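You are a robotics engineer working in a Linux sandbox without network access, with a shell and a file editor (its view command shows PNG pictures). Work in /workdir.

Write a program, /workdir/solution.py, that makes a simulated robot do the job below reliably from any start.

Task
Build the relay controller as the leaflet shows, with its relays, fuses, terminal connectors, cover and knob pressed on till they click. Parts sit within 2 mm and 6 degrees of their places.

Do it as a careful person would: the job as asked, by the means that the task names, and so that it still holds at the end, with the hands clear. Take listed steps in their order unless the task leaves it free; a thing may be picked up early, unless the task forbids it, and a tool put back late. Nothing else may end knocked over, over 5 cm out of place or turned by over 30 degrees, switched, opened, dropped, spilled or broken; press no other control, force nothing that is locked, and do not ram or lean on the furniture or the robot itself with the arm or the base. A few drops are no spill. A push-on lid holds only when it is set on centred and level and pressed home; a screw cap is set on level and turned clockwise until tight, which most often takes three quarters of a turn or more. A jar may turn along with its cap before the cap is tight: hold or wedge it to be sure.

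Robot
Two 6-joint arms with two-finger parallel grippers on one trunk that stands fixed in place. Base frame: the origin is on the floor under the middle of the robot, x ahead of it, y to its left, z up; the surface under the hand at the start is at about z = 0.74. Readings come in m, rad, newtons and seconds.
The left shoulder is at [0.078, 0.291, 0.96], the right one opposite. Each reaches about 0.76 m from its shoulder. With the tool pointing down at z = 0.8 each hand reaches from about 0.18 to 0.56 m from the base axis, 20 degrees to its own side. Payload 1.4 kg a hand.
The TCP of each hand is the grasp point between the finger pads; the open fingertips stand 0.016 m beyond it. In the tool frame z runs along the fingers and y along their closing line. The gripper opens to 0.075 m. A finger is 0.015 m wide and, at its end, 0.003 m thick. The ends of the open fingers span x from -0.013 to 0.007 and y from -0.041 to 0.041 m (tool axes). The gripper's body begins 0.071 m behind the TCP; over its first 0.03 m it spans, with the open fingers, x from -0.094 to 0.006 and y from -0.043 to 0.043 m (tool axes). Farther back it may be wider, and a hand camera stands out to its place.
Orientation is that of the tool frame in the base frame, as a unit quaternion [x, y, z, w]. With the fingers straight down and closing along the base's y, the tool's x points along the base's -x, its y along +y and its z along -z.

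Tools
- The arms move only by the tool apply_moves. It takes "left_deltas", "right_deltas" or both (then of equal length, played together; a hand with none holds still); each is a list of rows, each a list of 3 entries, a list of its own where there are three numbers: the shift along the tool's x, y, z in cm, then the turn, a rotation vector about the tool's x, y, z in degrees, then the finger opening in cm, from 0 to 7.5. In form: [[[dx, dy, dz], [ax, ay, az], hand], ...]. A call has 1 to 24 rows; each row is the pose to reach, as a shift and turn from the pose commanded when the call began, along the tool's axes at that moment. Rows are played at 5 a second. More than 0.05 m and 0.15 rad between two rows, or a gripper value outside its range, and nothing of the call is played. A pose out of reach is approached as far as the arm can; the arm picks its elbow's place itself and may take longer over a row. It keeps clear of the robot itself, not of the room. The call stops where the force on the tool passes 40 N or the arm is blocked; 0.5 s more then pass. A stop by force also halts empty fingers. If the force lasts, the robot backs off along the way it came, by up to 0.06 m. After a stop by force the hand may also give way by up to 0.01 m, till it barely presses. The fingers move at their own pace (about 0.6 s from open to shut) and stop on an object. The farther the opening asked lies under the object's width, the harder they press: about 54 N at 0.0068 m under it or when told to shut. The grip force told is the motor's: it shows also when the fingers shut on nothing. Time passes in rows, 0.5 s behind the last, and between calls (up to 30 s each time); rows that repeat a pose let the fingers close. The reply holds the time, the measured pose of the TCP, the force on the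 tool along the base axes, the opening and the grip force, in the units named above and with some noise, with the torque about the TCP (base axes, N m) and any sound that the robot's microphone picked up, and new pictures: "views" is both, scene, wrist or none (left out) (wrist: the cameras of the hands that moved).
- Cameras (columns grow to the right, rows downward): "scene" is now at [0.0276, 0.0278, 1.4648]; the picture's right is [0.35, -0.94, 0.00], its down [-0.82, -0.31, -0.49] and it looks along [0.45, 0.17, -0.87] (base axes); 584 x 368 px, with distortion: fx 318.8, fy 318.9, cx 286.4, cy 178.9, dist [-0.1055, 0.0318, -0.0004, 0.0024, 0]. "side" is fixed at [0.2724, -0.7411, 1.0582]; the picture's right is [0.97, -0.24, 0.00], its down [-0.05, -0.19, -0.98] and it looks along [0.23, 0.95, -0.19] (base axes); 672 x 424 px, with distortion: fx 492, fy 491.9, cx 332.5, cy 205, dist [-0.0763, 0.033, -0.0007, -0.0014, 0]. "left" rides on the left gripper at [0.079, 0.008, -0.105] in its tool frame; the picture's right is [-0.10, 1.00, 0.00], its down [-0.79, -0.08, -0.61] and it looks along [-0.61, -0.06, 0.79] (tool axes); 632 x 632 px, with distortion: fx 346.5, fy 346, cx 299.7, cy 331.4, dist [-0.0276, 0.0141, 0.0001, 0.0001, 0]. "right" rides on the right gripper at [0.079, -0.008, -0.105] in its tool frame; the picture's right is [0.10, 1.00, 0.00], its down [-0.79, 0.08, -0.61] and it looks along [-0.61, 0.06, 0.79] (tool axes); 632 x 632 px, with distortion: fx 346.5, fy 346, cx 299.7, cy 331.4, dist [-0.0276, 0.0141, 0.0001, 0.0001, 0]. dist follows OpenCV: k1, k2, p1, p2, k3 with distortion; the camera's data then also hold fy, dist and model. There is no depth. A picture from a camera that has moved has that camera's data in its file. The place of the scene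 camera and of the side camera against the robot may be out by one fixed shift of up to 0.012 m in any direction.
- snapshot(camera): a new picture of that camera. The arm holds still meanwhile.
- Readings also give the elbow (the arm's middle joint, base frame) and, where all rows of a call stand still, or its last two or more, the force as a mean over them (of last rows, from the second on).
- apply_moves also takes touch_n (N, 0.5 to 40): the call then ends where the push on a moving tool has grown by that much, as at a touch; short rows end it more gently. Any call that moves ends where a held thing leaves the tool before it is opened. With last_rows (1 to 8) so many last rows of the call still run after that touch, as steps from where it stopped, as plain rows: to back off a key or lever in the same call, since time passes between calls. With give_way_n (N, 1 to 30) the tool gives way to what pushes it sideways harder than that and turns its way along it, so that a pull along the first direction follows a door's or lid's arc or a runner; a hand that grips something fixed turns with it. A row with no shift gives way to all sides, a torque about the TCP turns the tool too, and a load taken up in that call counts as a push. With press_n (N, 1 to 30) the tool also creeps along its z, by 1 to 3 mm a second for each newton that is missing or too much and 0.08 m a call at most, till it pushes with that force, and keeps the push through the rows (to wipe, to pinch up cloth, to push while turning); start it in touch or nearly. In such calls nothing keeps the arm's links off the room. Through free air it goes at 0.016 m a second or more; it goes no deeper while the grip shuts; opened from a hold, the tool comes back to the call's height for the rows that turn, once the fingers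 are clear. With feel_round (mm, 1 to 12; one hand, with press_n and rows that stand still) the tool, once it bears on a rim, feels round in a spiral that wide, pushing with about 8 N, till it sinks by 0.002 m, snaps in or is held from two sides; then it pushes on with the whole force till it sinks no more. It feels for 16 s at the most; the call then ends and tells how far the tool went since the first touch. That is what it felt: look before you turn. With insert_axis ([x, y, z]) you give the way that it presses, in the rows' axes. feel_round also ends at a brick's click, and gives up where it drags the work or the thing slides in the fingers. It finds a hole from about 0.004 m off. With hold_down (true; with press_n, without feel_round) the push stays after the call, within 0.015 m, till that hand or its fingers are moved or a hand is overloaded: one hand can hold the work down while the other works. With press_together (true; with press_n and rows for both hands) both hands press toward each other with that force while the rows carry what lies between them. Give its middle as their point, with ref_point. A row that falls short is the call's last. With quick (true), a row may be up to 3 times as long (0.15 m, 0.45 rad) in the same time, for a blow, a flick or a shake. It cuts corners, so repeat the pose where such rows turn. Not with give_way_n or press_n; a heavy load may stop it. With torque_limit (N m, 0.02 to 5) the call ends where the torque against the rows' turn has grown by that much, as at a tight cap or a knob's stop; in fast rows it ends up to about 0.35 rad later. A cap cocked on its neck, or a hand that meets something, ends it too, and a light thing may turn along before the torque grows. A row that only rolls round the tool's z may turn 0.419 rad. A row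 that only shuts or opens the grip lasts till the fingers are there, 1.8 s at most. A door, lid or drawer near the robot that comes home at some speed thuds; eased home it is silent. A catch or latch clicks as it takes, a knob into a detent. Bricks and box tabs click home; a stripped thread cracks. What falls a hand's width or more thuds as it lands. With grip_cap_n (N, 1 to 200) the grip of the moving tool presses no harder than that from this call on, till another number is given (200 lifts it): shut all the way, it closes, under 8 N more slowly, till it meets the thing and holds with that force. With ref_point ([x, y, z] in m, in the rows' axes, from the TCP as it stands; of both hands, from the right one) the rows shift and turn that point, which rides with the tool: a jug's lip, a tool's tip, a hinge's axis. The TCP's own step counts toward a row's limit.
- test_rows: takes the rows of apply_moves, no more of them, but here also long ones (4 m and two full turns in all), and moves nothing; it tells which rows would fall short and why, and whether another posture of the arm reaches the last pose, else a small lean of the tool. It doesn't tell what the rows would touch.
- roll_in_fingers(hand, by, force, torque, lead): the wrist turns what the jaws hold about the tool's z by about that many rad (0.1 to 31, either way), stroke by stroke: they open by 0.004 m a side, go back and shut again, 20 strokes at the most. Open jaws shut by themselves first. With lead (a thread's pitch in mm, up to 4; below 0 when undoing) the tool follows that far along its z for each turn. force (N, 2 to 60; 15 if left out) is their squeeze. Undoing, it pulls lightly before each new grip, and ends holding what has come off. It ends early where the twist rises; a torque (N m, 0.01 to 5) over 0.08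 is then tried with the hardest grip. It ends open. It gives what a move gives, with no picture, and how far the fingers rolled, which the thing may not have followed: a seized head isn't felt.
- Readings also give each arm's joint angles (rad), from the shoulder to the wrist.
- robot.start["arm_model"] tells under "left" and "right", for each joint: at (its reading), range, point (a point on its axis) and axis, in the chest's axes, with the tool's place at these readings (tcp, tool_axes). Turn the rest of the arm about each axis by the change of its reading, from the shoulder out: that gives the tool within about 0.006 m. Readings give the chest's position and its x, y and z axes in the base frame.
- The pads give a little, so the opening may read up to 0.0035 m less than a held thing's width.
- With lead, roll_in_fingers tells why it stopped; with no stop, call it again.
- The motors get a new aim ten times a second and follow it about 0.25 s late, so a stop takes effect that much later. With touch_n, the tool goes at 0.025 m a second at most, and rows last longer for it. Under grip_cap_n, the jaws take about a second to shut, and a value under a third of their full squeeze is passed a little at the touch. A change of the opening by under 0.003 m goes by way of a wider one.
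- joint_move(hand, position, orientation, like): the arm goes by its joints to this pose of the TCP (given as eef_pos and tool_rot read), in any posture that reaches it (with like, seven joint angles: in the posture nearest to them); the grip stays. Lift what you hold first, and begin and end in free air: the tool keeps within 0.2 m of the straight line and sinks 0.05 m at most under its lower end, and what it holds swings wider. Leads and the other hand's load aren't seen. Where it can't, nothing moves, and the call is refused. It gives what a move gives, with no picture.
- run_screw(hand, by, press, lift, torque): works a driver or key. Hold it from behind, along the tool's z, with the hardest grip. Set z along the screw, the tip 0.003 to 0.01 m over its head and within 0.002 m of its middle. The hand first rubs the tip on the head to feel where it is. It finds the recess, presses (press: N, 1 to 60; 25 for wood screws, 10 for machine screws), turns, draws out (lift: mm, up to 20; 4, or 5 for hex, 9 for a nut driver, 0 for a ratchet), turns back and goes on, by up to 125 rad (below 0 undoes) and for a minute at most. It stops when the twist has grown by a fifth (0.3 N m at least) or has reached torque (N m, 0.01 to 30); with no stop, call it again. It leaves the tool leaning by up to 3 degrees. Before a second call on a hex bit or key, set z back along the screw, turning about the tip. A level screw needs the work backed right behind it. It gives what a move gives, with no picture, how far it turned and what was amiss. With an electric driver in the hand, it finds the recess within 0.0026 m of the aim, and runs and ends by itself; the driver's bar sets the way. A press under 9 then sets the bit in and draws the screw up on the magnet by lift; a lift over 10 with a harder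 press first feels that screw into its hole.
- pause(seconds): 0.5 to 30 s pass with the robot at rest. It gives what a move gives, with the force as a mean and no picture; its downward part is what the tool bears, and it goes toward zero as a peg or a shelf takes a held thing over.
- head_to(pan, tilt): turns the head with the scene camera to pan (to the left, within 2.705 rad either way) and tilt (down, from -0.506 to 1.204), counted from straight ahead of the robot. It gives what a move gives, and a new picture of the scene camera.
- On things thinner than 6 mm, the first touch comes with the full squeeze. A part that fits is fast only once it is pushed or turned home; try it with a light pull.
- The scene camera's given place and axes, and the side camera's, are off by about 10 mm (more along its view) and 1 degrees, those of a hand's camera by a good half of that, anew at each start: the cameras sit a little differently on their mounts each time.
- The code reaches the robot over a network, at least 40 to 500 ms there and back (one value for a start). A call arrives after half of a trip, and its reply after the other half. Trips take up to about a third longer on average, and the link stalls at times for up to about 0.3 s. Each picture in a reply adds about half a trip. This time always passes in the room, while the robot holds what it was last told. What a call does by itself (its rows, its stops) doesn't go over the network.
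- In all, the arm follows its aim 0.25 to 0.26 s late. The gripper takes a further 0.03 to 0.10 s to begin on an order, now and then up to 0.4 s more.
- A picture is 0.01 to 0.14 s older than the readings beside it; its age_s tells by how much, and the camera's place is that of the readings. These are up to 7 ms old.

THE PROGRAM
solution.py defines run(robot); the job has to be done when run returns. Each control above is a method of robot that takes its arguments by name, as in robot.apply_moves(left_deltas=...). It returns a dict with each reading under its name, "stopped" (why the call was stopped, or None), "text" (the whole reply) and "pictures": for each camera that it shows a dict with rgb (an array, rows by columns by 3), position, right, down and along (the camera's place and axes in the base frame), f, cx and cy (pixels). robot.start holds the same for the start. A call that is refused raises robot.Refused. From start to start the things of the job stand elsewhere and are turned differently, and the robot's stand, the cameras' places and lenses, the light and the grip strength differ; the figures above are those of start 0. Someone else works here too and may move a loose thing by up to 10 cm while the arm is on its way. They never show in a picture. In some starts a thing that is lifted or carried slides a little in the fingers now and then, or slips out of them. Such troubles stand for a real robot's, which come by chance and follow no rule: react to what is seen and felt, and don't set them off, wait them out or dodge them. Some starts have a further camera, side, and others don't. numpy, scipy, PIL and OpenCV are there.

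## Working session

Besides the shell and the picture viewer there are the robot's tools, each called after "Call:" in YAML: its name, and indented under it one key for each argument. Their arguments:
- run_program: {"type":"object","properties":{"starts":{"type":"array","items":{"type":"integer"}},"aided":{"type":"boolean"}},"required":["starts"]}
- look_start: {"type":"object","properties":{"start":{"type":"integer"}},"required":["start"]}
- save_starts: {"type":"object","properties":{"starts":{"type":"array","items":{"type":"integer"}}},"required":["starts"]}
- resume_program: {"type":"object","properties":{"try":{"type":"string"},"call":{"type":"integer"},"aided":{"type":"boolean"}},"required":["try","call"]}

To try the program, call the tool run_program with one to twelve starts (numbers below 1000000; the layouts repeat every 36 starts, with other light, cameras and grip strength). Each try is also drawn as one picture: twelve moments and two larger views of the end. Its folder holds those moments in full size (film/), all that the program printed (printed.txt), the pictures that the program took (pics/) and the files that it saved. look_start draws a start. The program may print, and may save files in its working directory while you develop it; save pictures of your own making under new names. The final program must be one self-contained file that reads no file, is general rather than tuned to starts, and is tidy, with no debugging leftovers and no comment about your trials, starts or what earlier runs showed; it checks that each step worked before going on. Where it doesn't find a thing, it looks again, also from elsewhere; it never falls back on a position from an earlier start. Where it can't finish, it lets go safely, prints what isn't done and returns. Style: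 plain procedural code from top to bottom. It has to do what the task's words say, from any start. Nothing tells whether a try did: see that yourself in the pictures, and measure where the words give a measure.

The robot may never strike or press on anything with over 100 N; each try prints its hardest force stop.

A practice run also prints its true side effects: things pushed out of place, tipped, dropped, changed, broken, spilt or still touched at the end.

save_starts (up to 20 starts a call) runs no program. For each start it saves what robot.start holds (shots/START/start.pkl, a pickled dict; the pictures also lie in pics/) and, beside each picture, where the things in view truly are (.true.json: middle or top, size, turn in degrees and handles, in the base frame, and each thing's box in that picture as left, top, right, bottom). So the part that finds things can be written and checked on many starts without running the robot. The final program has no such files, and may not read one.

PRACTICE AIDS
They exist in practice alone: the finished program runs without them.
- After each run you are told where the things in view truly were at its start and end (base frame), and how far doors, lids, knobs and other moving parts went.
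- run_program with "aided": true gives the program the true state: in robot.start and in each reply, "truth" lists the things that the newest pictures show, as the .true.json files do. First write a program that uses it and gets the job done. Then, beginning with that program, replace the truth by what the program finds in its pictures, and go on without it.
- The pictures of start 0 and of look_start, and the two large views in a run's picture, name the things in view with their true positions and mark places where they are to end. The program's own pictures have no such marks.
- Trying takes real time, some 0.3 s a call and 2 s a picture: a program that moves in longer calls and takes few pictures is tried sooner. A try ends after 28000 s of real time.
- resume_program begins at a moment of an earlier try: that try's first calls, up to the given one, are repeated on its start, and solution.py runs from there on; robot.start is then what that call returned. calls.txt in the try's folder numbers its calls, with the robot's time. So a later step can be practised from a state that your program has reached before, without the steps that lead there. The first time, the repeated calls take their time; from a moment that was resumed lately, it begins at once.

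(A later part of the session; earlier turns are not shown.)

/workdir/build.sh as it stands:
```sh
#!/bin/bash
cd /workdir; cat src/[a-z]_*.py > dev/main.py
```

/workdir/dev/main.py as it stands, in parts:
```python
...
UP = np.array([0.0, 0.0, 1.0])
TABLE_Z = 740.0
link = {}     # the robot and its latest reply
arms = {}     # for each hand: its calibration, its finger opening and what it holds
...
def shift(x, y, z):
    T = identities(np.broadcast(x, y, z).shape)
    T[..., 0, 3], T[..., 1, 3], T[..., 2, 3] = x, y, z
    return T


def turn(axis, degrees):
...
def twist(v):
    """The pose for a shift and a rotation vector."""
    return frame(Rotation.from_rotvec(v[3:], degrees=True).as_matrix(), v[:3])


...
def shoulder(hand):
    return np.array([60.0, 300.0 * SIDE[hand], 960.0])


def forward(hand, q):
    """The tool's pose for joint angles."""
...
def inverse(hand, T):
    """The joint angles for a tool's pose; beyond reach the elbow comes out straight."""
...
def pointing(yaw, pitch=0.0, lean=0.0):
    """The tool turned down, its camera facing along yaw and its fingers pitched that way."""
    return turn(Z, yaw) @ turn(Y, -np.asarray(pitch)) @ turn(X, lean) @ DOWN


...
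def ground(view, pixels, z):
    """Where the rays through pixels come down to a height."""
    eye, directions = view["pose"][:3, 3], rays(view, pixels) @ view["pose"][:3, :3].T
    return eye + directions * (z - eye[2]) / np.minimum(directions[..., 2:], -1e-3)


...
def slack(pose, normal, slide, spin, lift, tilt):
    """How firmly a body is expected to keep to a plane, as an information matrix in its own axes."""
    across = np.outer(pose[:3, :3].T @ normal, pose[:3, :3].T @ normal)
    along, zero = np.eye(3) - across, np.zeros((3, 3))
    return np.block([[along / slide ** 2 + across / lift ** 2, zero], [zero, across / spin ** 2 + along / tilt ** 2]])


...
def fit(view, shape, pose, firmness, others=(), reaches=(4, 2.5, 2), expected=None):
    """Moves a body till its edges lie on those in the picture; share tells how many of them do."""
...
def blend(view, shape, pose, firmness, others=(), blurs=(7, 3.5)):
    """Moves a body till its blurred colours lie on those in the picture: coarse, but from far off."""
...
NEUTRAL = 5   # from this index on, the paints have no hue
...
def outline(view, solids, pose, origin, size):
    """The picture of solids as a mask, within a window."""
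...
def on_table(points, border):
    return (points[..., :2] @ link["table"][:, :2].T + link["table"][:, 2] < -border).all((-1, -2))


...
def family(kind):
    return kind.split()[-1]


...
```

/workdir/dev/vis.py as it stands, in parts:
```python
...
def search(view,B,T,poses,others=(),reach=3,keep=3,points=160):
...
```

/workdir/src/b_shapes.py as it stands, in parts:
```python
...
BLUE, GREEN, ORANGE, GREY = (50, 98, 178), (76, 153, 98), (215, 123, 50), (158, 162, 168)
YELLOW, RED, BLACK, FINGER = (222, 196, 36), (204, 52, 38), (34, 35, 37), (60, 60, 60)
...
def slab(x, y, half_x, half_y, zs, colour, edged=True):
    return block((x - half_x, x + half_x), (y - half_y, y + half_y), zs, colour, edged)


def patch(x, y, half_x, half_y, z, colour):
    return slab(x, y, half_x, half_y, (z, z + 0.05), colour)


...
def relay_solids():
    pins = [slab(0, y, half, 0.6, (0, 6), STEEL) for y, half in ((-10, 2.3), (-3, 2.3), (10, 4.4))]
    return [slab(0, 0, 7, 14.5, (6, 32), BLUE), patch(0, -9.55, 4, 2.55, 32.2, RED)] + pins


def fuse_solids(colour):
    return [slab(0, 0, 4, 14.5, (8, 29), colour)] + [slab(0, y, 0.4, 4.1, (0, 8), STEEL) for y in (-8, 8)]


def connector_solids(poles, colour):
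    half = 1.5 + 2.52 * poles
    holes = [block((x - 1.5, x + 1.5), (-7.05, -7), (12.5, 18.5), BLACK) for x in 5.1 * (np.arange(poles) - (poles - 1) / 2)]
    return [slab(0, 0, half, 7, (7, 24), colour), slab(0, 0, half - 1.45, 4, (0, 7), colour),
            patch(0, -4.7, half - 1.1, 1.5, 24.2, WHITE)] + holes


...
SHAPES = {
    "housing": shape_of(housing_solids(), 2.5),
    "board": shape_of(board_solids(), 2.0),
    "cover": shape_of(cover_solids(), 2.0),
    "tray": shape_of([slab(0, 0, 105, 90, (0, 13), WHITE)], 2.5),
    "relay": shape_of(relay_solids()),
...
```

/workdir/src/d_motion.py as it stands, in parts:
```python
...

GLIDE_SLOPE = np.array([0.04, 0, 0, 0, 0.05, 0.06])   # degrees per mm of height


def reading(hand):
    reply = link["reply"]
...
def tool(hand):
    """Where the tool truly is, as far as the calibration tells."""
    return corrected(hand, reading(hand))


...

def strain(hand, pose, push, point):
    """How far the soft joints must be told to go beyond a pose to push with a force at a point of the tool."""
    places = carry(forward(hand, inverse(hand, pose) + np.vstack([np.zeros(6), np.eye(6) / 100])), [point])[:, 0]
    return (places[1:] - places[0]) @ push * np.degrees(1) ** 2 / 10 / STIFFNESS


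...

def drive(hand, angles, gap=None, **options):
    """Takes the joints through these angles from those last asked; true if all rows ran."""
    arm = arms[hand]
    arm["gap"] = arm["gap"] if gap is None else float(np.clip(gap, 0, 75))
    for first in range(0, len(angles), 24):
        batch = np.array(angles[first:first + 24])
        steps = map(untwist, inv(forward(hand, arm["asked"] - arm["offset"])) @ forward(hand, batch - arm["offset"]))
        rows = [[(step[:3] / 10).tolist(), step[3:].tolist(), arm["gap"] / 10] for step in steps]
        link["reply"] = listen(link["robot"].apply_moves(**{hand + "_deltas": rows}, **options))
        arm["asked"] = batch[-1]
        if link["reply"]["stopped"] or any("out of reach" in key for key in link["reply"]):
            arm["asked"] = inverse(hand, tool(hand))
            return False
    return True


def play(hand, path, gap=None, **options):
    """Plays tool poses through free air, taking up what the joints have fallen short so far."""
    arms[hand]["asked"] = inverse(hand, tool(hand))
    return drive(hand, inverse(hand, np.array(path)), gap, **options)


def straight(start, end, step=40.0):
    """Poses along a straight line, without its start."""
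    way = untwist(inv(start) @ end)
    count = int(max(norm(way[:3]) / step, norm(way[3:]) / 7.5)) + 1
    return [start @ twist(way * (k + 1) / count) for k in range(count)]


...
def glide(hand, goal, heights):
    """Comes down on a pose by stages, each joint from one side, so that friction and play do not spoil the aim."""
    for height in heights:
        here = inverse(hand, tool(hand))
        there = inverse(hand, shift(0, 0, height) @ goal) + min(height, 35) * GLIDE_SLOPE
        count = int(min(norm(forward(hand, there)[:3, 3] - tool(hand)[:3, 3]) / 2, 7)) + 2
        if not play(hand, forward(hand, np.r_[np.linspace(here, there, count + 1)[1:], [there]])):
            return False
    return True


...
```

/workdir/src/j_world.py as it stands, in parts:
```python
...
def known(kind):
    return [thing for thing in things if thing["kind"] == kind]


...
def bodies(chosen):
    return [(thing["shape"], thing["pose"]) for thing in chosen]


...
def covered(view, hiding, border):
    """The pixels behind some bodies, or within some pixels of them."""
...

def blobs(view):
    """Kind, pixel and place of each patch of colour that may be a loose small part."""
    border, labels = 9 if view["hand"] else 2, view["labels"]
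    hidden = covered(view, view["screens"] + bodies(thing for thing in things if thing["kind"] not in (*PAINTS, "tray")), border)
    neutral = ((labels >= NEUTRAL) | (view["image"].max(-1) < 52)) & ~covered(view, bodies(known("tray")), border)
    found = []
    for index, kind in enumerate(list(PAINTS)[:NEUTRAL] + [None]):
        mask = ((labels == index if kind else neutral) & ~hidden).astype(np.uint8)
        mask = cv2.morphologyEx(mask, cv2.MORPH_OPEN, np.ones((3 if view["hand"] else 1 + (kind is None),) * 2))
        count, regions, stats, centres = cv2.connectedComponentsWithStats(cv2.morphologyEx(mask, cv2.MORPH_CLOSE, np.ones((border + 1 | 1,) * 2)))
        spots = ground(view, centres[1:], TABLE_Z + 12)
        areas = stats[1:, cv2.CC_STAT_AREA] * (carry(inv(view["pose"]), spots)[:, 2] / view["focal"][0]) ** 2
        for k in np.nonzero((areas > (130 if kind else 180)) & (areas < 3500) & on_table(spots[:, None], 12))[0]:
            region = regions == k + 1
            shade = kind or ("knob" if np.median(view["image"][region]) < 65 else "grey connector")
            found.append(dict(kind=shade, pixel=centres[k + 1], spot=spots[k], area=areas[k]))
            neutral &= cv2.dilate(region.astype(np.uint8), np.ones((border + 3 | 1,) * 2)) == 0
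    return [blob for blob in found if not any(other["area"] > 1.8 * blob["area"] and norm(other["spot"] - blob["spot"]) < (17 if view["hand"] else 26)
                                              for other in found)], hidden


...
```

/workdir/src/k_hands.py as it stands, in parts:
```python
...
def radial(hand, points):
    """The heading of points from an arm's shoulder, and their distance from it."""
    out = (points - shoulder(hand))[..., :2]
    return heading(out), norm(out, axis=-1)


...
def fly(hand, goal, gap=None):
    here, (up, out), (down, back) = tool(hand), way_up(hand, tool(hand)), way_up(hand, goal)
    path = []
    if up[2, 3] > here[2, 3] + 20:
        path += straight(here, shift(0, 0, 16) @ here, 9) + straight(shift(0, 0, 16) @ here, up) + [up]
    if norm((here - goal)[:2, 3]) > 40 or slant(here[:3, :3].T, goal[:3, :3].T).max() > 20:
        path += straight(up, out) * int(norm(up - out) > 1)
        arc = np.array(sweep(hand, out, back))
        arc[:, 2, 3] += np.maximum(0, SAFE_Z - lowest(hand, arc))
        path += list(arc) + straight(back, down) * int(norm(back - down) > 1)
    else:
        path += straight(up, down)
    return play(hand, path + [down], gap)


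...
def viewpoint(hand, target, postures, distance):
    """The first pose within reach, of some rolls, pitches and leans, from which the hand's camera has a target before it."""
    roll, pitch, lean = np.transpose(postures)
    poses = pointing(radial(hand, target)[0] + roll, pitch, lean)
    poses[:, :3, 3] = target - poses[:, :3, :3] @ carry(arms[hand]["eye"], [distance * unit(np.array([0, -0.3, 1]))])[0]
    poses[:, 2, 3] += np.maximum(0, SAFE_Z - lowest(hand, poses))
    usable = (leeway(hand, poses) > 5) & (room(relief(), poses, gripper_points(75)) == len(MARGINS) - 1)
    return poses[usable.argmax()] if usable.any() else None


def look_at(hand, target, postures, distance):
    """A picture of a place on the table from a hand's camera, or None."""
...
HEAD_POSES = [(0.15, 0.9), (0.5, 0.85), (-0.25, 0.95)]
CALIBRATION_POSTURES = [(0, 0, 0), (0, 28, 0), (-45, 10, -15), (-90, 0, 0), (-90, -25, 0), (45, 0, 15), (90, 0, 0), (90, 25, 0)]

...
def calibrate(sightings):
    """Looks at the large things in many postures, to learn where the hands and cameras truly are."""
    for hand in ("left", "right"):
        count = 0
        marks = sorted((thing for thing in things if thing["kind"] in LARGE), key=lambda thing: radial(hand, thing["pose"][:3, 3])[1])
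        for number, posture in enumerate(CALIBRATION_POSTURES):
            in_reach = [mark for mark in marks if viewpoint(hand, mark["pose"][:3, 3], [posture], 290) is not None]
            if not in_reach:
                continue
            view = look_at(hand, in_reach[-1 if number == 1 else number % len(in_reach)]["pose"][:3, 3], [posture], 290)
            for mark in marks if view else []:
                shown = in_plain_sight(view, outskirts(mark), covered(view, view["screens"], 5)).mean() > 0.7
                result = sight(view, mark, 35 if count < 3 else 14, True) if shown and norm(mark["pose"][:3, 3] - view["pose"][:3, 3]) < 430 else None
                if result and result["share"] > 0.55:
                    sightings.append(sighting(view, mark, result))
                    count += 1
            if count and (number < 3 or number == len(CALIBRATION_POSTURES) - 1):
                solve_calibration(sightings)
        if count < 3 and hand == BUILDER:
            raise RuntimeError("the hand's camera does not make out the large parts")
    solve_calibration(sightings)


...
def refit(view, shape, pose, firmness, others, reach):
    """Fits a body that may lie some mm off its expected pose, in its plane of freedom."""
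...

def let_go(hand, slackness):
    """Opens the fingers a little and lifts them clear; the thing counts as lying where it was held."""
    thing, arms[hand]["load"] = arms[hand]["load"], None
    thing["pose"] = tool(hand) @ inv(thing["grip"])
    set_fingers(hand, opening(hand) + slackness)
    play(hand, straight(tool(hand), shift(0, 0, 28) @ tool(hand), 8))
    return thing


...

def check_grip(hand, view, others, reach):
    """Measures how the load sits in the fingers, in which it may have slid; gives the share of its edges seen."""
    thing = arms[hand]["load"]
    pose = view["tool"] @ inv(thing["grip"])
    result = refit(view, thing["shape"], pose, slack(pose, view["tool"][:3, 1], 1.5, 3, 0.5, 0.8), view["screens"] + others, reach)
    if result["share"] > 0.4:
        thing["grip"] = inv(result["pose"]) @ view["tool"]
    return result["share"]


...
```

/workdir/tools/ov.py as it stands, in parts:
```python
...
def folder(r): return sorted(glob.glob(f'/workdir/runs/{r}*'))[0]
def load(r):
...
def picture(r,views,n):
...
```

```bash
cd /workdir && export OMP_NUM_THREADS=1 && python - <<'E'
import sys; sys.path[:0]=['dev','tools']
from ov import *
np.set_printoptions(precision=2,suppress=True,linewidth=160)
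for r in ('031_start118','031_start112','031_start115','031_start139','031_start142'):
    views,fits=load(r)
    ns=sorted(views)
    for a,b in zip(ns,ns[1:]):
        F,G=fits.get(a,[]),fits.get(b,[])
        if [f[0] for f in F]==['refit','refit'] and [g[0] for g in G]==['refit'] and len(F[0][1]['solids'])==5 and F[0][1]['high'][2]>32:
            grip=inv(F[0][2])@views[a][0]['tool'];T=views[b][0]['tool']@inv(grip)
            L=inv(G[0][2])@T;x=min((-66,-45,-24,-3),key=lambda x:abs(x-L[0,3]))
            goal=F[1][2]@shift(x,0,11.6+6+22)@grip
            print(r,b,'relay in housing',L[:3,3]-(x,0,0),'joint miss',inverse('left',views[b][0]['tool'])-inverse('left',goal),'q',inverse('left',goal).round())
E
```

```text
031_start118 132 relay in housing [-1.65  0.1  41.82] joint miss [ 0.58 -0.01 -0.33  0.31  0.93  0.88] q [ 39.  31. 103.  47.  90. -76.]
031_start118 186 relay in housing [-7.26  0.25 38.29] joint miss [ 1.36  0.25 -0.1   0.06  0.67  1.37] q [ 22.  29. 106.  45.  89.  86.]
031_start118 261 relay in housing [-4.15 -1.73 42.81] joint miss [ 1.11  0.   -0.87  0.77  0.62  1.01] q [ 18.  29. 106.  45.  89.  83.]
031_start112 106 relay in housing [-2.01  3.46 40.45] joint miss [ 0.7   0.05 -0.18  0.74  1.23  0.77] q [-28.  52.  67.  61.  91. -76.]
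031_start112 137 relay in housing [ 0.11 -2.17 40.68] joint miss [ 0.52 -0.04 -0.38  0.06  0.68  0.84] q [-42.  48.  73.  58.  89.  90.]
031_start112 196 relay in housing [-3.18 -0.69 40.02] joint miss [ 0.63 -0.05 -0.22  0.17  0.73  0.96] q [-42.  48.  73.  57.  90.  90.]
031_start112 271 relay in housing [-2.78 -1.49 39.47] joint miss [ 0.87 -0.2   0.2  -0.3   0.89  0.98] q [-44.  48.  73.  58.  90.  88.]
031_start112 318 relay in housing [-0.6  -2.47 39.14] joint miss [ 0.76  0.55 -1.17  0.74  1.16  1.05] q [-44.  48.  74.  57.  90.  87.]
031_start112 384 relay in housing [-2.99 -2.22 41.47] joint miss [ 0.91  0.13 -1.02  0.86  0.83  1.27] q [-45.  48.  73.  58.  89.  87.]
031_start112 457 relay in housing [-4.14 -3.1  43.28] joint miss [ 0.88  0.48 -1.88  1.53  0.83  1.25] q [-47.  49.  72.  59.  89.  85.]
031_start115 154 relay in housing [-2.94  0.47 38.97] joint miss [ 0.93  0.19 -0.45  0.48  0.95  1.32] q [-0. 34. 99. 47. 88. 92.]
031_start115 191 relay in housing [-0.1   0.14 39.94] joint miss [ 0.48 -0.04 -0.07  0.27  0.36  1.01] q [ -3.  33. 100.  47.  89.  89.]
031_start115 262 relay in housing [-4.14  1.06 41.1 ] joint miss [ 1.11 -0.67  0.42  0.12  0.79  1.57] q [ -6.  33. 100.  46.  89.  85.]
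031_start115 329 relay in housing [-1.82 -2.38 41.2 ] joint miss [ 0.8   0.32 -1.16  1.08  0.54  1.23] q [-9. 34. 99. 47. 88. 82.]
031_start139 141 relay in housing [ 1.45  1.6  41.46] joint miss [ 0.64 -0.24 -0.01  0.45  1.02  0.63] q [ 26.  31. 103.  45.  90. -74.]
031_start139 188 relay in housing [-2.32  1.34 40.32] joint miss [ 0.83 -0.06 -0.22  0.64  0.74  0.95] q [ 10.  29. 106.  45.  89.  88.]
031_start139 244 relay in housing [-1.95 -0.43 39.65] joint miss [ 0.75  0.27 -0.66  0.7   0.78  0.87] q [  6.  29. 107.  44.  89.  85.]
031_start139 310 relay in housing [-2.43 -0.46 39.71] joint miss [ 0.99  0.14 -0.37  0.59  0.64  1.58] q [  3.  30. 105.  45.  89.  82.]
031_start142 106 relay in housing [-1.9   1.89 37.39] joint miss [ 0.96  0.51 -0.21  0.14  1.02  1.3 ] q [-18.  34.  98.  48.  91. -73.]
031_start142 157 relay in housing [ 0.45 -3.21 42.21] joint miss [ 0.63  0.36 -1.48  1.24  0.63  0.64] q [-35.  32. 101.  47.  90.  90.]
031_start142 226 relay in housing [-3.12 -1.39 40.53] joint miss [ 1.04 -0.16 -0.28  0.44  0.66  1.44] q [-38.  32. 102.  46.  91.  87.]
031_start142 277 relay in housing [ 1.47 -3.32 40.69] joint miss [ 0.48  0.37 -1.17  0.84  0.87  0.62] q [-41.  32. 102.  46.  91.  84.]
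031_start142 324 relay in housing [ 0.99 -3.6  40.21] joint miss [ 0.86  0.03 -0.69  0.5   0.96  1.13] q [-41.  32. 102.  46.  91.  84.]
```

```bash
cd /workdir && grep -n "!!" runs/031_start139/log.txt | sed -n 5,9p | cut -c1-420; awk '$1>=418 && $1<=440' runs/031_start139/moves.txt | cut -c1-110; grep "!!" runs/031_start118/log.txt | head -1 | cut -c1-400;  awk '$1>=60 && $1<=65' runs/031_start118/moves.txt | cut -c1-110; python tools/lg.py 031_start139 432 437 -v | cut -c1-150 | tail -8
```

```text
392: 356  673.9         !! {'heard': 'snap'} [ 0.5 -0.2 21.1]
454: 414  784.0       !! {'heard': 'snap'} [ 1.3 -0.1 12.3]
456: 417  790.3       !! {'stopped': 'stopped in row 10 (left hand): the held thing left the tool; the commanded pose is now the measured one'} [ 1.3 -0.2 -0.9]
527: 436  839.7       !! {'left hand out of reach, approached as far as the arm can': "row 1 (row 1: the arm would meet the robot's body; short by 0.005 m and 0.017 rad)"} [ 1.2 -1.  -1.2]
528: 437  840.6       !! {'left hand out of reach, approached as far as the arm can': "row 1 (row 1: the arm would meet the robot's body; short by 0.013 m and 0.052 rad)"} [ 1.8 -0.6 -0.8]
418 794.7 left rows 6 F[-0.8  0.1  0.5] gap 0.3 pos [434.4 285.2 778.6] 
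419 797.2 left rows 9 F[ 0.5 -1.  16.1] gap 0.3 pos [426.3 289.1 764.4] 
420 799.2 left rows 7 F[0.5 0.5 1.4] gap 0.3 pos [428.1 288.3 766.6] 
421 800.5 left rows 3 F[-3.4  0.1 -1.9] gap 8.2 pos [424.7 290.  787.5] 
423 807.3 left rows 21 F[-4.3  3.6 -2.3] gap 8.6 pos [465.1 -28.4 838.1] 
425 811.9 left rows 4 F[ 1.8 -1.9 -1.3] gap 8.8 pos [418.5  46.6 842. ] 
427 816.2 left rows 4 F[ 2.9 -0.8 -3. ] gap 8.8 pos [366.3 114.2 841.8] 
429 821.1 left rows 3 F[-1.4  1.2 -1.3] gap 8.8 pos [345.9 155.4 840.9] 
431 827.9 left rows 3 F[ 1.8 -0.9 -2.2] gap 8.9 pos [322.8 200.9 840.9] 
433 833.9 left rows 3 F[-1.8  0.4 -2. ] gap 9.0 pos [294.3 244.7 840.6] 
435 839.7 left rows 3 F[ 1.1 -1.6 -2.1] gap 9.1 pos [274.3 280.7 843.8] 
436 840.6 left rows 2 F[ 1.2 -1.  -1.2] gap 9.1 pos [272.1 281.  843.4] {'left hand out of reach, approached a
437 842.0 left rows 2 F[ 1.8 -0.6 -0.8] gap 9.1 pos [272.4 281.1 843.2] {'left hand out of reach, approached a
438 843.0 left rows 2 F[ 1.8 -1.8 -0.3] gap 9.1 pos [272.2 281.5 843.2] {'left hand out of reach, approached a
439 843.8 left rows 2 F[ 3.2  0.5 -1. ] gap 9.1 pos [272.2 281.4 843.2] {'left hand out of reach, approached a
440 844.7 left rows 2 F[ 2.5 -0.8 -0.6] gap 9.2 pos [272.2 280.5 843.2] {'left hand out of reach, approached a
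  63  124.4       !! {'left hand out of reach, approached as far as the arm can': "row 6 (row 6: the arm would meet the robot's body; short by 0.008 m and 0.035 rad)"} [1.5 0.2 0.4]
60 122.3 left rows 4 F[-0.6 -0.5 -1.2] gap 33.9 pos [295.6 232.  786.2] 
61 124.4 left rows 7 F[ 0.5 -0.4 -0.8] gap 74.9 pos [338.1 201.1 901.4] 
63 127.1 left rows 7 F[1.5 0.2 0.4] gap 74.9 pos [228.3 357.4 903.1] {'left hand out of reach, approached as f
64 128.3 left rows 3 F[-1.4 -1.1 -0.3] gap 74.9 pos [231.3 364.6 954.7] 
434 identify view434 knob 0.15 (278.8,248.0,740.4 y8.2 t2.9) ['0.45', '0.44', '0.44']
434 identify view434 red fuse 0.17 (282.4,268.9,755.0 y-105.5 rest3 t2.0) ['1.00', '1.00', '0.99']
434 identify view434 red fuse 0.17 (310.5,262.3,740.4 y-105.0 t0.3) ['0.89', '0.89', '0.58']
434 = False
434 inspect <red fuse (267.7,273.9,740.0 y0.0)> 0
436 !! {'left hand out of reach, approached as far as the arm can': "row 1 (row 1: the arm would meet the robot's body; short by 0.005 m and 0.017 rad
437 !! {'left hand out of reach, approached as far as the arm can': "row 1 (row 1: the arm would meet the robot's body; short by 0.013 m and 0.052 rad
```

```bash
cd /workdir && python tools/lg.py 031_start108 | cut -c1-1200; python tools/lg.py 031_start137 | cut -c1-1000;  python tools/lg.py 031_start127 0 40 -v | cut -c1-200
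```

```text
#37 72s place_housing: [l10 c101] TAK39 .80 PUT47 .81
#57 113s mount board: [l34 c37] TAK59 .89 APP67 .73 .80 ENG72 .74(3.1,-1.7,-0°,z13.2) .81(0.1,-0.0,0°,z1.8) PRE80 .80(0.1,0.1,0°,z1.2) .84 lift=0.06
#87 163s mount relay: ig.58 iy.88 ir.98 ig.83 [l29 c34] TAK89 .89 APP97 .88 .83 .86 ENG103 .85(1.9,-0.1,0°,z4.8) .83(0.9,-0.1,0°,z2.6) PRE111 HEARD: SNAP [-0.6 -0.4 16.7] .85 lift=-1.32
#117 218s mount relay: ir.57 ik.81 [l29 c37] TAK120 .89 APP128 .75 .85 .86 ENG133 .83(2.3,-0.4,-0°,z3.6) PRE138 HEARD: SNAP [1.1 1.1 16.8] .86 lift=-0.80
#144 267s mount relay: ir.97 [r14 c70 via 343,82,740 y30] TAK146 .94 PUT156 .77 ir.89 ig.84 [l29 c41] TAK169 .89 APP177 .86 .85 .86 ENG183 .86(1.8,-0.0,-0°,z4.9) .85(1.6,-0.1,-0°,z2.6) PRE191 HEARD: SNAP [-0.3 0.3 16.1] .87 lift=-0.89
#197 376s mount relay:
#207 396s withdraw: END cpu 30

#41 91s place_housing: [l33 c33] TAK43 .80 PUT51 .77
#62 136s mount board: [l34 c35] TAK64 .78 APP72 .67 .73 ENG78 .73(-1.9,1.0,-0°,z13.9) .77(0.1,0.3,-0°,z1.9) PRE86 .77(-0.1,0.2,-0°,z0.8) .62 lift=0.54
#93 191s mount relay: ir.96 ig.89 [l14 c72 via 343,574,740 y-60] TAK95 .86 PUT103 .72 ir.98 [l29 c33] TAK113 .92 APP121 .70 .80 .77 ENG128 .78(0.0,-0.7,-0°,z5.0) .78(-0.3,2.9,0°,z2.9) PRE136 .77(-0.1,2.7,0°,z2.9) ✗140 .77(-0.0,-0.7,-0°,z2.5) PRE144 .77(0.1,-0.7,-0°,z2.5) ✗148 .77(-0.0,-0.7,0°,z2.5) PRE152 .75(0.1,-0.7,-0°,z2.5) ✗156 .77(0.5,-0.7,-0°,z2.4) PRE160 .75(0.5,-0.8,-0°,z2.4) ✗164 .77(0.0,-0.6,-0°,z2.4) PRE168 .75(0.0,-0.7,-0°,z2.4) ✗172 .76(0.4,-0.7,-0°,z2.3) PRE176 .77(0.4,-0.8,-0°,z2.4) ✗180 .76(-0.5,0.2,0°,z2.4) PRE184 .75(-0.5,0.2,0°,z2.4) ✗188 .77(0.4,-0.2,-0°,z2.3) PRE192 .76(0.4,-0.3,-1°,z2.4) ✗196 .77(0.1,0.5,0°,z2.3) PRE200 .75(0.1,0.3,0°,z2.3) ✗204 ✗204 APP205 .71 .77 .75 ENG211 .76(-1.7,0.1,-0°,z3.2) PRE216 HEARD: SNAP [-0.4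 -0.2 13.5] .78 lift=-0.98
#222 410s mount relay: ir.81 ir.94 ✗226 ir.91 [r14 c71 via 451,-26,740 y60] TAK230 .90 ✗236 ir.55 ir.91 [r14 c71 via 451,-26,740 y60] TAK240 .85 PUT250 .89 ig.13 ir.67 ir.93 iy.08 [l29 c37] TAK263 .85 APP271 .76 .81 .77 ENG276 .78(-0.2,-1.4,-0°,z3.9) .77(0.2,0.6,-0°,z3.7) PRE284 .76(0.4,0.6,-0°,z3.8) ✗288 .77(0.4,-0.7,0°,z3.8) PRE292 .78(0.6,-0.7,0°,z3.9) ✗296 .76(1.5,0.2,0°,z2.9) PRE300 HEARD: SNAP [0.1 0.4 14.3] .78 lift=-0.40
#306 592s mount relay: ir.84 [r14 c83 via 343,274,740 y-30] TAK308 .66 PUT319 .64 ir.89 [l29 c35] TAK331 .95 APP339 .76 .77 .74 ENG344 .73(-5.1,-1.7,-1°,z23.6) .73(-4.2,-2.5,0°,z23.6) .71(3.9,4.4,1°,z3.9) .72(3.8,3.3,0°,z4.0) .76(3.3,1.9,0°,z4.0) HEARD: SNAP [-1.  1.8 14.8] .73 lift=-0.42
#371 721s mount relay: ir.98 [r14 c69 via 283,118,740 y30] TAK374 .94 PUT382 .76 ir.93 ig.70 [l29 c35] TAK394 .89 APP402 .72 .84 .82 ENG407 .82(-0.1,0.3,-0°,z3.8) PRE412 .82(0.1,0.4,-0°,z3.7) ✗416 .80(0.1,0.3,-0°,z3.6) PRE419 .80(0.2,0.3,-0°,z3.6) ✗423 .80(0.2,0.3,0°,z3.6) PRE427 .80(0.4,0.2,-0°,z3.6) ✗431 .80(0.6,-0.0,-0°,z3.5) PRE435 HEARD: SNAP [0. -0.5 15.4] .78 lift=-0.28
#441 855s mount yellow fuse: iy.84 ✗444 iy.72 [r29 c69 via 283,118,740 y150] TAK448 .43 PUT458 HEARD: THUD [-0.2 -1.2 -3.3] .41 STOPPED: STOPPED IN ROW 1 (RIGHT HAND): THE FORCE ON THE TOOL PASSED ITS LIMIT AT 40 N (TH HEARD: THUD, THUD [1.2 0.1 -1.3] ✗470
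#479 955s withdraw: END cpu 64
0 get_ready
2 fit view2 shape8 0.88 (113.7,551.4,1000.7 y-100.5 rest5 t0.5) [ 0.1 -0.2 -1.5  0.4 -0.1 -0.4]
2 fit view2 shape8 0.88 (113.7,551.4,1000.7 y-100.5 rest5 t0.5) [ 0.1 -0.2  2.5  0.4 -0.1 -0.4]
2 fit view2 shape8 0.88 (113.7,551.4,1000.7 y-100.5 rest5 t0.5) [ 0.1 -0.2 -5.5  0.4 -0.1 -0.4]
2 find_fingers left -> True
4 fit view4 shape8 0.89 (101.7,-549.6,1015.8 y101.1 rest5 t0.2) [ 0.4 -0.7  0.5 -0.1 -0.1  0.1]
4 fit view4 shape8 0.89 (101.7,-549.6,1015.8 y101.1 rest5 t0.2) [-1.1  0.8  0.5 -0.1 -0.1  0.1]
4 fit view4 shape8 0.89 (101.7,-549.6,1015.8 y101.1 rest5 t0.1) [ 0.4  0.8 -3.5 -0.1 -0.1  0.1]
4 find_fingers right -> True
5 best_fit view5 tray 0.99 (523.8,-103.7,730.1 y90.3 t0.1)
5 best_fit view5 board 0.62 (527.4,502.2,718.4 y-90.2 t1.1)
5 best_fit view5 cover 0.97 (677.7,356.8,731.3 y72.2 t2.8)
5 best_fit view5 housing 0.62 (565.4,165.0,722.5 y90.2 t0.9)
7 best_fit view7 cover 0.92 (696.4,367.5,746.2 y71.8 t0.8)
7 solve_calibration  -> [0.7 1.2 1.7 1.3 0.1] [1.2 1.3 1.7] left [0.  0.3 0.3 0.2 0.5 0.5] [0.4 2.8 4.  0.1 0.1 0.5] right [-0.  0. -0. -0. -0.  0.] [ 4.2 -1.6 18.3  0.1  0.  -0.1] head [-1.8 
7 withdraw
8 = None
8 END cpu 5
```

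```bash
cd /workdir && python - <<'E'
import re
def sub(f,a,b,n=1):
    s=open(f).read(); assert s.count(a)>=1,(f,a); assert n!=1 or s.count(a)==1,(f,a,s.count(a)); open(f,'w').write(s.replace(a,b))
# shapes
f='src/b_shapes.py'
sub(f,"slab(0, 0, 7, 14.5, (6, 32), BLUE), patch(0, -9.55, 4, 2.55, 32.2, RED)","slab(0, 0, 6.88, 14.4, (6, 31.8), BLUE), patch(0, -9.55, 4, 2.55, 32, RED)")
sub(f,"slab(0, 0, 4, 14.5, (8, 29), colour)","slab(0, 0, 4.35, 14.4, (8, 29), colour)")
sub(f,"half = 1.5 + 2.52 * poles","half = 1.4 + 2.52 * poles")
sub(f,"(-7.05, -7), (12.5, 18.5)","(-6.95, -6.9), (12.5, 18.5)")
sub(f,"slab(0, 0, half, 7, (7, 24), colour), slab(0, 0, half - 1.45, 4, (0, 7), colour)","slab(0, 0, half, 6.9, (7, 24), colour), slab(0, 0, half - 1.35, 4, (0, 7), colour)")
sub(f,"patch(0, -4.7, half - 1.1, 1.5","patch(0, -4.7, half - 1, 1.5")
# motion
f='src/d_motion.py'
sub(f,'''GLIDE_SLOPE = np.array([0.04, 0, 0, 0, 0.05, 0.06])   # degrees per mm of height


''','')
sub(f,'''def drive(hand, angles, gap=None, **options):
    """Takes the joints through these angles from those last asked; true if all rows ran."""
    arm = arms[hand]
    arm["gap"] = arm["gap"] if gap is None else float(np.clip(gap, 0, 75))
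    for first in range(0, len(angles), 24):
        batch = np.array(angles[first:first + 24])
''','''def in_short_steps(hand, angles):
    """Joint angles from those last asked, with more between any two that are too far apart for one row."""
    angles = np.vstack([arms[hand]["asked"], angles])
    poses = forward(hand, angles)
    counts = [int(max(norm(step[:3]) / 45, norm(step[3:]) / 7.9)) + 1 for step in map(untwist, inv(poses[:-1]) @ poses[1:])]
    return np.concatenate([np.linspace(a, b, count + 1)[1:] for a, b, count in zip(angles, angles[1:], counts)])


def drive(hand, angles, gap=None, **options):
    """Takes the joints through these angles from those last asked; true if all rows ran."""
    arm, angles = arms[hand], in_short_steps(hand, angles)
    arm["gap"] = arm["gap"] if gap is None else float(np.clip(gap, 0, 75))
    for first in range(0, len(angles), 24):
        batch = angles[first:first + 24]
''')
sub(f,'''    for height in heights:
        here = inverse(hand, tool(hand))
        there = inverse(hand, shift(0, 0, height) @ goal) + min(height, 35) * GLIDE_SLOPE
''','''    slope = 0.03 * np.array([1, 0, 0, 0, norm((goal[:3, 3] - shoulder(hand))[:2]) / 190, 1.6])   # degrees per mm of height
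    for height in heights:
        here = inverse(hand, tool(hand))
        there = inverse(hand, shift(0, 0, height) @ goal) + min(height, 30) * slope
''')
sub(f,'''def strain(hand''','''def support(hand):
    """The upward force on a hand."""
    return link["reply"][hand + "_force"][2]


def strain(hand''')
# hands
f='src/k_hands.py'
sub(f,'''    path = []
    if up[2, 3] > here[2, 3] + 20:
        path += straight(here, shift(0, 0, 16) @ here, 9) + straight(shift(0, 0, 16) @ here, up) + [up]
    if norm''','''    rise, path = straight(here, up), []
    if up[2, 3] > here[2, 3] + 20:
        rise = straight(here, shift(0, 0, 16) @ here, 9) + straight(shift(0, 0, 16) @ here, up) + [up]
    if norm''')
sub(f,'''    return play(hand, path + [down], gap)
''','''    if gap in (None, arms[hand]["gap"]) or up[2, 3] < here[2, 3] + 5:
        return play(hand, rise + path + [down] * 3, gap)
    return play(hand, rise) and drive(hand, inverse(hand, np.array(path + [down] * 3)), gap)
''')
sub(f,'''    """The first pose within reach, of some rolls, pitches and leans, from which the hand's camera has a target before it."""
    roll, pitch, lean = np.transpose(postures)
    poses = pointing(radial(hand, target)[0] + roll, pitch, lean)
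''','''    """The first pose within reach, of some rolls, pitches and outward tilts, from which the hand's camera has a target before it."""
    roll, pitch, outward = np.transpose(postures)
    poses = turn(Z, radial(hand, target)[0]) @ turn(Y, -outward) @ pointing(roll, pitch)
''')
sub(f,"CALIBRATION_POSTURES = [(0, 0, 0), (0, 28, 0), (-45, 10, -15), (-90, 0, 0), (-90, -25, 0), (45, 0, 15), (90, 0, 0), (90, 25, 0)]",
 "CALIBRATION_POSTURES = [(0, 0), (0, 28), (-45, 15), (-90, 0), (-90, -25), (45, -10), (90, 0), (90, 25)]")
sub(f,'''        for number, posture in enumerate(CALIBRATION_POSTURES):
            in_reach = [mark for mark in marks if viewpoint(hand, mark["pose"][:3, 3], [posture], 290) is not None]
            if not in_reach:
                continue
            view = look_at(hand, in_reach[-1 if number == 1 else number % len(in_reach)]["pose"][:3, 3], [posture], 290)
''','''        for number, (roll, pitch) in enumerate(CALIBRATION_POSTURES):
            for outward in (0, 15, 30, 45):
                posture = [(roll, pitch, outward)]
                in_reach = [mark for mark in marks if viewpoint(hand, mark["pose"][:3, 3], posture, 290) is not None]
                if in_reach:
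                    break
            view = in_reach and look_at(hand, in_reach[-1 if number == 1 else number % len(in_reach)]["pose"][:3, 3], posture, 290)
''')
sub(f,"play(hand, straight(tool(hand), shift(0, 0, 28) @ tool(hand), 8))\n    return thing","lift_clear(hand)\n    return thing")
sub(f,'''def let_go(''','''def lift_clear(hand):
    path = straight(tool(hand), shift(0, 0, 32) @ tool(hand), 9)
    play(hand, path + path[-1:])


def let_go(''')
sub(f,'''def check_grip(hand''','''def in_fingers(view, thing, looseness):
    """Where a load is expected in a picture, and how firmly; a fuse is seen from straight above, which does not tell its tilt."""
    pose = view["tool"] @ inv(thing["grip"])
    spin = 0.1 if family(thing["kind"]) == "fuse" else 3 * looseness
    return pose, slack(pose, view["tool"][:3, 1], 1.5 * looseness, spin, 0.5 * looseness, 0.8 * looseness)


def check_grip(hand''')
sub(f,'''    pose = view["tool"] @ inv(thing["grip"])
    result = refit(view, thing["shape"], pose, slack(pose, view["tool"][:3, 1], 1.5, 3, 0.5, 0.8), view["screens"] + others, reach)
''','''    result = refit(view, thing["shape"], *in_fingers(view, thing, 1), view["screens"] + others, reach)
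''')
# world
f='src/j_world.py'
sub(f,'''    neutral = ((labels >= NEUTRAL) | (view["image"].max(-1) < 52)) & ~covered(view, bodies(known("tray")), border)
''','''    neutral = ((labels >= NEUTRAL) | (view["image"].max(-1) < 52)) & ~covered(view, bodies(known("tray")), border) & table_top(view)
''')
sub(f,"on_table(spots[:, None], 12))[0]","on_table(spots[:, None], -4 if kind else 8))[0]")
sub(f,'''def blobs(view)''','''def table_top(view):
    """The pixels that lie well within the table's outline."""
    pixels = np.stack(np.meshgrid(*(np.arange(1.5, size, 4) for size in view["size"])), -1)
    inside = on_table(ground(view, pixels, TABLE_Z)[:, :, None], 7)
    return cv2.resize(inside.astype(np.uint8), tuple(view["size"])) > 0


def blobs(view)''')
E
./build.sh; export OMP_NUM_THREADS=1; python - <<'E'
import sys; sys.path[:0]=['dev','tools']
from ov import *
np.set_printoptions(precision=1,suppress=True,linewidth=160)
# how do the take-refits fare with other priors
import re,glob
for r in ['030_start24']+[d.split('/')[-1] for d in sorted(glob.glob('runs/031*'))]:
    views,fits=load(r);L=open(folder(r)+'/log.txt').read().split('\n')
    for i,l in enumerate(L):
        m=re.match(r'\s*\d+\s+[\d.]+\s+take <(.*?) \(',l)
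        if not m: continue
        k=re.search(r'refit view(\d+) .* share ([\d.]+) \(.*\) \[(.*)\]',L[i+1])
        if not k or float(k[2])>0.66: continue
        n=int(k[1]);v=picture(r,views,n);d=np.array(k[3].split(),float);T0=fits[n][0][2]@inv(twist(d));sh=SHAPES[m[1]]
        out=[]
        for lift in (1,3):
            x=refit(v,sh,T0,slack(T0,UP,3.5,3,lift,0.3),v['screens'],3);out.append(f"{x['share']:.2f} {(x['pose']-T0)[:3,3]}")
        S=slack(T0,UP,3.5,3,3,0.3);x=fit(v,sh,blend(v,sh,T0,S,v['screens']),S,v['screens'],(5,3,2),T0);out.append(f"blend {x['share']:.2f} {(x['pose']-T0)[:3,3]}")
        print(r[4:],n,m[1],k[2],*out)
E
```

```text
start24 288 yellow fuse 0.00 0.00 [-0.  0.  0.] 0.00 [-0.  0.  0.] blend 0.00 [-0.  0.  0.]
start24 296 yellow fuse 0.62 0.60 [-1.  -0.3 -1.1] 0.62 [-1.1 -0.5 -1.6] blend 0.62 [-1.1 -0.5 -1.6]
start24 740 grey connector 0.62 0.68 [-1.5  1.2 -0.1] 0.69 [-1.5  1.1 -0.2] blend 0.69 [-1.5  1.1 -0.2]
start24 837 knob 0.63 0.64 [-1.2 -0.5 -0. ] 0.65 [-1.2 -0.5 -0. ] blend 0.67 [-1.2 -0.5 -0. ]
start112 499 yellow fuse 0.25 0.23 [1.2 1.2 0.7] 0.55 [1.7 1.2 6.2] blend 0.54 [1.7 1.2 6.2]
start112 509 yellow fuse 0.31 0.27 [ 4.9 -7.5  2.3] 0.70 [0.9 0.1 5.7] blend 0.70 [0.9 0.1 5.7]
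start112 519 yellow fuse 0.27 0.30 [ 5.1 -7.8  2.3] 0.72 [-1.   1.3  6.4] blend 0.71 [-0.8  1.   6.3]
start112 529 yellow fuse 0.23 0.31 [ 5.8 -7.   2.4] 0.67 [-0.5  0.7  6.2] blend 0.67 [-0.5  0.6  6.2]
start112 539 yellow fuse 0.26 0.21 [-0.1 -0.   0.6] 0.71 [-0.3  0.2  6.4] blend 0.70 [-0.3  0.2  6.5]
start112 755 yellow fuse 0.00 0.02 [ 0.4  0.3 -0.1] 0.02 [ 0.4  0.1 -0.2] blend 0.00 [-0.1  0.3  0. ]
start112 761 yellow fuse 0.00 0.03 [ 1.7 -0.1 -0. ] 0.00 [-0.  0. -0.] blend 0.04 [-15.   -2.9  27.3]
start112 767 yellow fuse 0.00 0.02 [ 1.5 -1.5  0.3] 0.02 [ 1.5 -0.  -0.3] blend 0.03 [ 0.6 -6.8 26.3]
start112 773 yellow fuse 0.00 0.02 [ 0.1 -0.1  0. ] 0.02 [ 0.1 -0.   0. ] blend 0.12 [-21.7   2.   29.2]
start112 779 yellow fuse 0.00 0.04 [ 1.4  0.  -0. ] 0.04 [ 1.4  0.  -0.2] blend 0.03 [-8.9  1.2  4.4]
start115 235 relay 0.46 0.45 [-1.8  2.1  0.9] 0.46 [-1.8  2.1  0.9] blend 0.46 [-1.8  2.1  0.9]
start118 232 relay 0.63 0.57 [-0.4 -0.1 -0.9] 0.58 [-0.3 -0.1 -1. ] blend 0.58 [-0.3 -0.1 -1. ]
start137 315 relay 0.66 0.74 [-6.5  3.1  2.4] 0.74 [-6.7  3.   2.5] blend 0.74 [-6.7  3.   2.5]
start137 454 yellow fuse 0.43 0.46 [-5.9  3.6 -2.3] 0.79 [-2.   3.  -9.5] blend 0.79 [-1.9  3.  -9.6]
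start139 161 relay 0.52 0.50 [-1.1  1.3 -1.2] 0.51 [-1.   1.3 -1.3] blend 0.51 [-1.1  1.3 -1.3]
start142 247 relay 0.45 0.44 [-4.4 -0.4  0.6] 0.47 [-4.4 -0.4  0.6] blend 0.45 [-4.4 -0.4  0.6]
```

```bash
cd /workdir && export OMP_NUM_THREADS=1; python tools/lg.py 031_start112 490 510 -v | cut -c1-170; python tools/lg.py 031_start112 738 756 -v | cut -c1-170;  python tools/lg.py 030_start24 272 289 -v | cut -c1-170; python tools/ov.py r031_start112 509:f 755:f r030_start24 288:f r031_start142 247:f
```

```text
490 fit view490 unit 0.86 (401.9,610.8,742.8 y132.0 t0.6) [-0.6  0.2  2.8 -0.4 -0.5 -0.2]
490 notice view490 -> [<housing (401.9,610.8,740.0 y132.0)>]
490 = False
490 inspect <yellow fuse (337.3,-220.2,740.0 y0.0)> 0
493 fit view493 tray 0.97 (472.6,-60.1,739.2 y88.7 t0.5) [-3.9  1.4 -0.8  0.   0.5  0.2]
493 notice view493 -> [<tray (472.6,-60.1,740.0 y88.7)> <yellow fuse (330.1,-228.0,740.0 y0.0)>]
493 identify view493 yellow fuse 0.89 (345.3,-241.9,742.7 y120.1 rest1 t2.0) ['10.57', '10.57', '9.50']
493 = True
493 = <yellow fuse (345.3,-241.9,744.0 y120.1 rest1)>
493 plan <yellow fuse (345.3,-241.9,744.0 y120.1 rest1)> -> [left w29 grip[-66.    0.  167.5]@[-11.1  -0.   28.3] ->(388.5,625.6,751.6 y-48.0) cost 57 goal 1 margins [10 
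493 take <yellow fuse (345.3,-241.9,744.0 y120.1 rest1)>
499 refit view499 yellow fuse 0.25 (346.8,-241.9,744.6 y121.2 rest1 t0.6) [-0.6 -1.3 -0.8 -1.1 -0.5  0.4]
499 = False
499 locate yellow fuse
499 inspect <yellow fuse (345.3,-241.9,744.0 y120.1 rest1)> 0
503 fit view503 tray 1.00 (472.4,-59.9,739.0 y88.8 t0.6) [ 0.2  0.2 -1.   0.   0.6  0.1]
503 notice view503 -> [<tray (472.4,-59.9,740.0 y88.8)> <yellow fuse (345.3,-241.9,744.0 y120.1 rest1)>]
503 identify view503 yellow fuse 0.91 (345.4,-241.7,742.6 y120.3 rest1 t1.7) ['10.67', '10.67', '9.57']
503 = True
503 = <yellow fuse (345.4,-241.7,744.0 y120.3 rest1)>
503 plan <yellow fuse (345.4,-241.7,744.0 y120.3 rest1)> -> [left w29 grip[-66.    0.  167.5]@[-11.1  -0.   28.3] ->(388.5,625.6,751.6 y-48.0) cost 57 goal 1 margins [10 
503 take <yellow fuse (345.4,-241.7,744.0 y120.3 rest1)>
509 refit view509 yellow fuse 0.31 (346.7,-244.4,747.6 y120.7 rest1 t1.2) [-3.6  0.3 -2.9 -0.4 -1.2 -0.1]
509 = False
509 locate yellow fuse
509 inspect <yellow fuse (345.4,-241.7,744.0 y120.3 rest1)> 0

741 = True
741 put left (403.0,87.5,744.0 y-90.0 rest2) 10
744 refit view744 yellow fuse 0.63 (399.0,82.2,770.9 y-89.4 rest2 t0.7) [-0.4 -0.2 -1.3 -0.  -1.6  0.1]
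749 let_go  -> <yellow fuse (402.6,88.0,741.6 y-89.9 rest2 t0.4)>
749 = True
749 locate yellow fuse
749 inspect <yellow fuse (403.0,87.5,744.0 y-90.0 rest2)> 0
751 fit view751 tray 1.00 (474.8,-55.4,741.8 y88.7 t0.7) [ 5.  -2.2  1.8  0.4  0.6 -0.1]
751 fit view751 cover 0.99 (447.4,200.0,739.4 y-179.2 t1.1) [-0.3  1.2 -0.6  1.  -0.4  0.4]
751 notice view751 -> [<tray (474.8,-55.4,740.0 y88.7)> <cover (447.4,200.0,740.0 y-179.2)> <grey connector (314.9,68.8,740.0 y0.0)> <yellow fuse (403.0,87.5,744.0 y-90.0
751 identify view751 yellow fuse 0.72 (404.4,88.1,742.5 y-89.7 rest2 t1.2) ['11.06', '11.06', '11.05']
751 = True
751 = <yellow fuse (404.4,88.1,744.0 y-89.7 rest2)>
751 plan <yellow fuse (404.4,88.1,744.0 y-89.7 rest2)> -> [left w29 grip[ 0. 43.  0.]@[11.1  0.  28.3] ->(331.0,262.0,740.0 y90.0) cost 83 goal None margins [10 10]]
751 take <yellow fuse (404.4,88.1,744.0 y-89.7 rest2)>
755 refit view755 yellow fuse 0.00 (404.4,88.1,744.0 y-89.7 rest2) [ 0. -0. -0. -0. -0. -0.]
755 = False
755 locate yellow fuse
755 inspect <yellow fuse (404.4,88.1,744.0 y-89.7 rest2)> 0

272 = True
272 put right (273.8,42.0,744.0 y-120.0 rest2) 10
275 refit view275 yellow fuse 0.48 (274.5,44.5,774.2 y-120.8 rest2 t2.0) [-0.6 -0.4 -0.7 -0.1  1.   0.2]
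280 let_go  -> <yellow fuse (274.3,43.4,746.9 y-119.8 rest2 t0.7)>
280 = True
280 locate yellow fuse
280 inspect <yellow fuse (273.8,42.0,744.0 y-120.0 rest2)> 0
284 fit view284 tray 0.93 (375.7,-146.6,741.0 y89.9 t0.3) [-0.8  0.1  1.   0.1  0.2  0.1]
284 notice view284 -> [<tray (375.7,-146.6,740.0 y89.9)> <green connector (497.4,105.4,740.0 y0.0)> <knob (206.2,-389.6,740.0 y0.0)> <yellow fuse (273.8,42.0,744.0 y-120.
284 identify view284 yellow fuse 0.90 (276.0,40.0,742.5 y59.8 rest1 t1.5) ['10.87', '10.87', '9.79']
284 = True
284 = <yellow fuse (276.0,40.0,744.0 y59.8 rest1)>
284 plan <yellow fuse (276.0,40.0,744.0 y59.8 rest1)> -> [left w29 grip[-66.    0.  167.5]@[-11.1  -0.   28.3] ->(418.8,297.8,751.6 y92.2) cost 51 goal 1 margins [10  6]]
284 take <yellow fuse (276.0,40.0,744.0 y59.8 rest1)>
288 refit view288 yellow fuse 0.00 (276.0,40.0,744.0 y59.8 rest1) [ 0.  0.  0. -0.  0.  0.]
288 = False
288 locate yellow fuse
288 inspect <yellow fuse (276.0,40.0,744.0 y59.8 rest1)> 0
```

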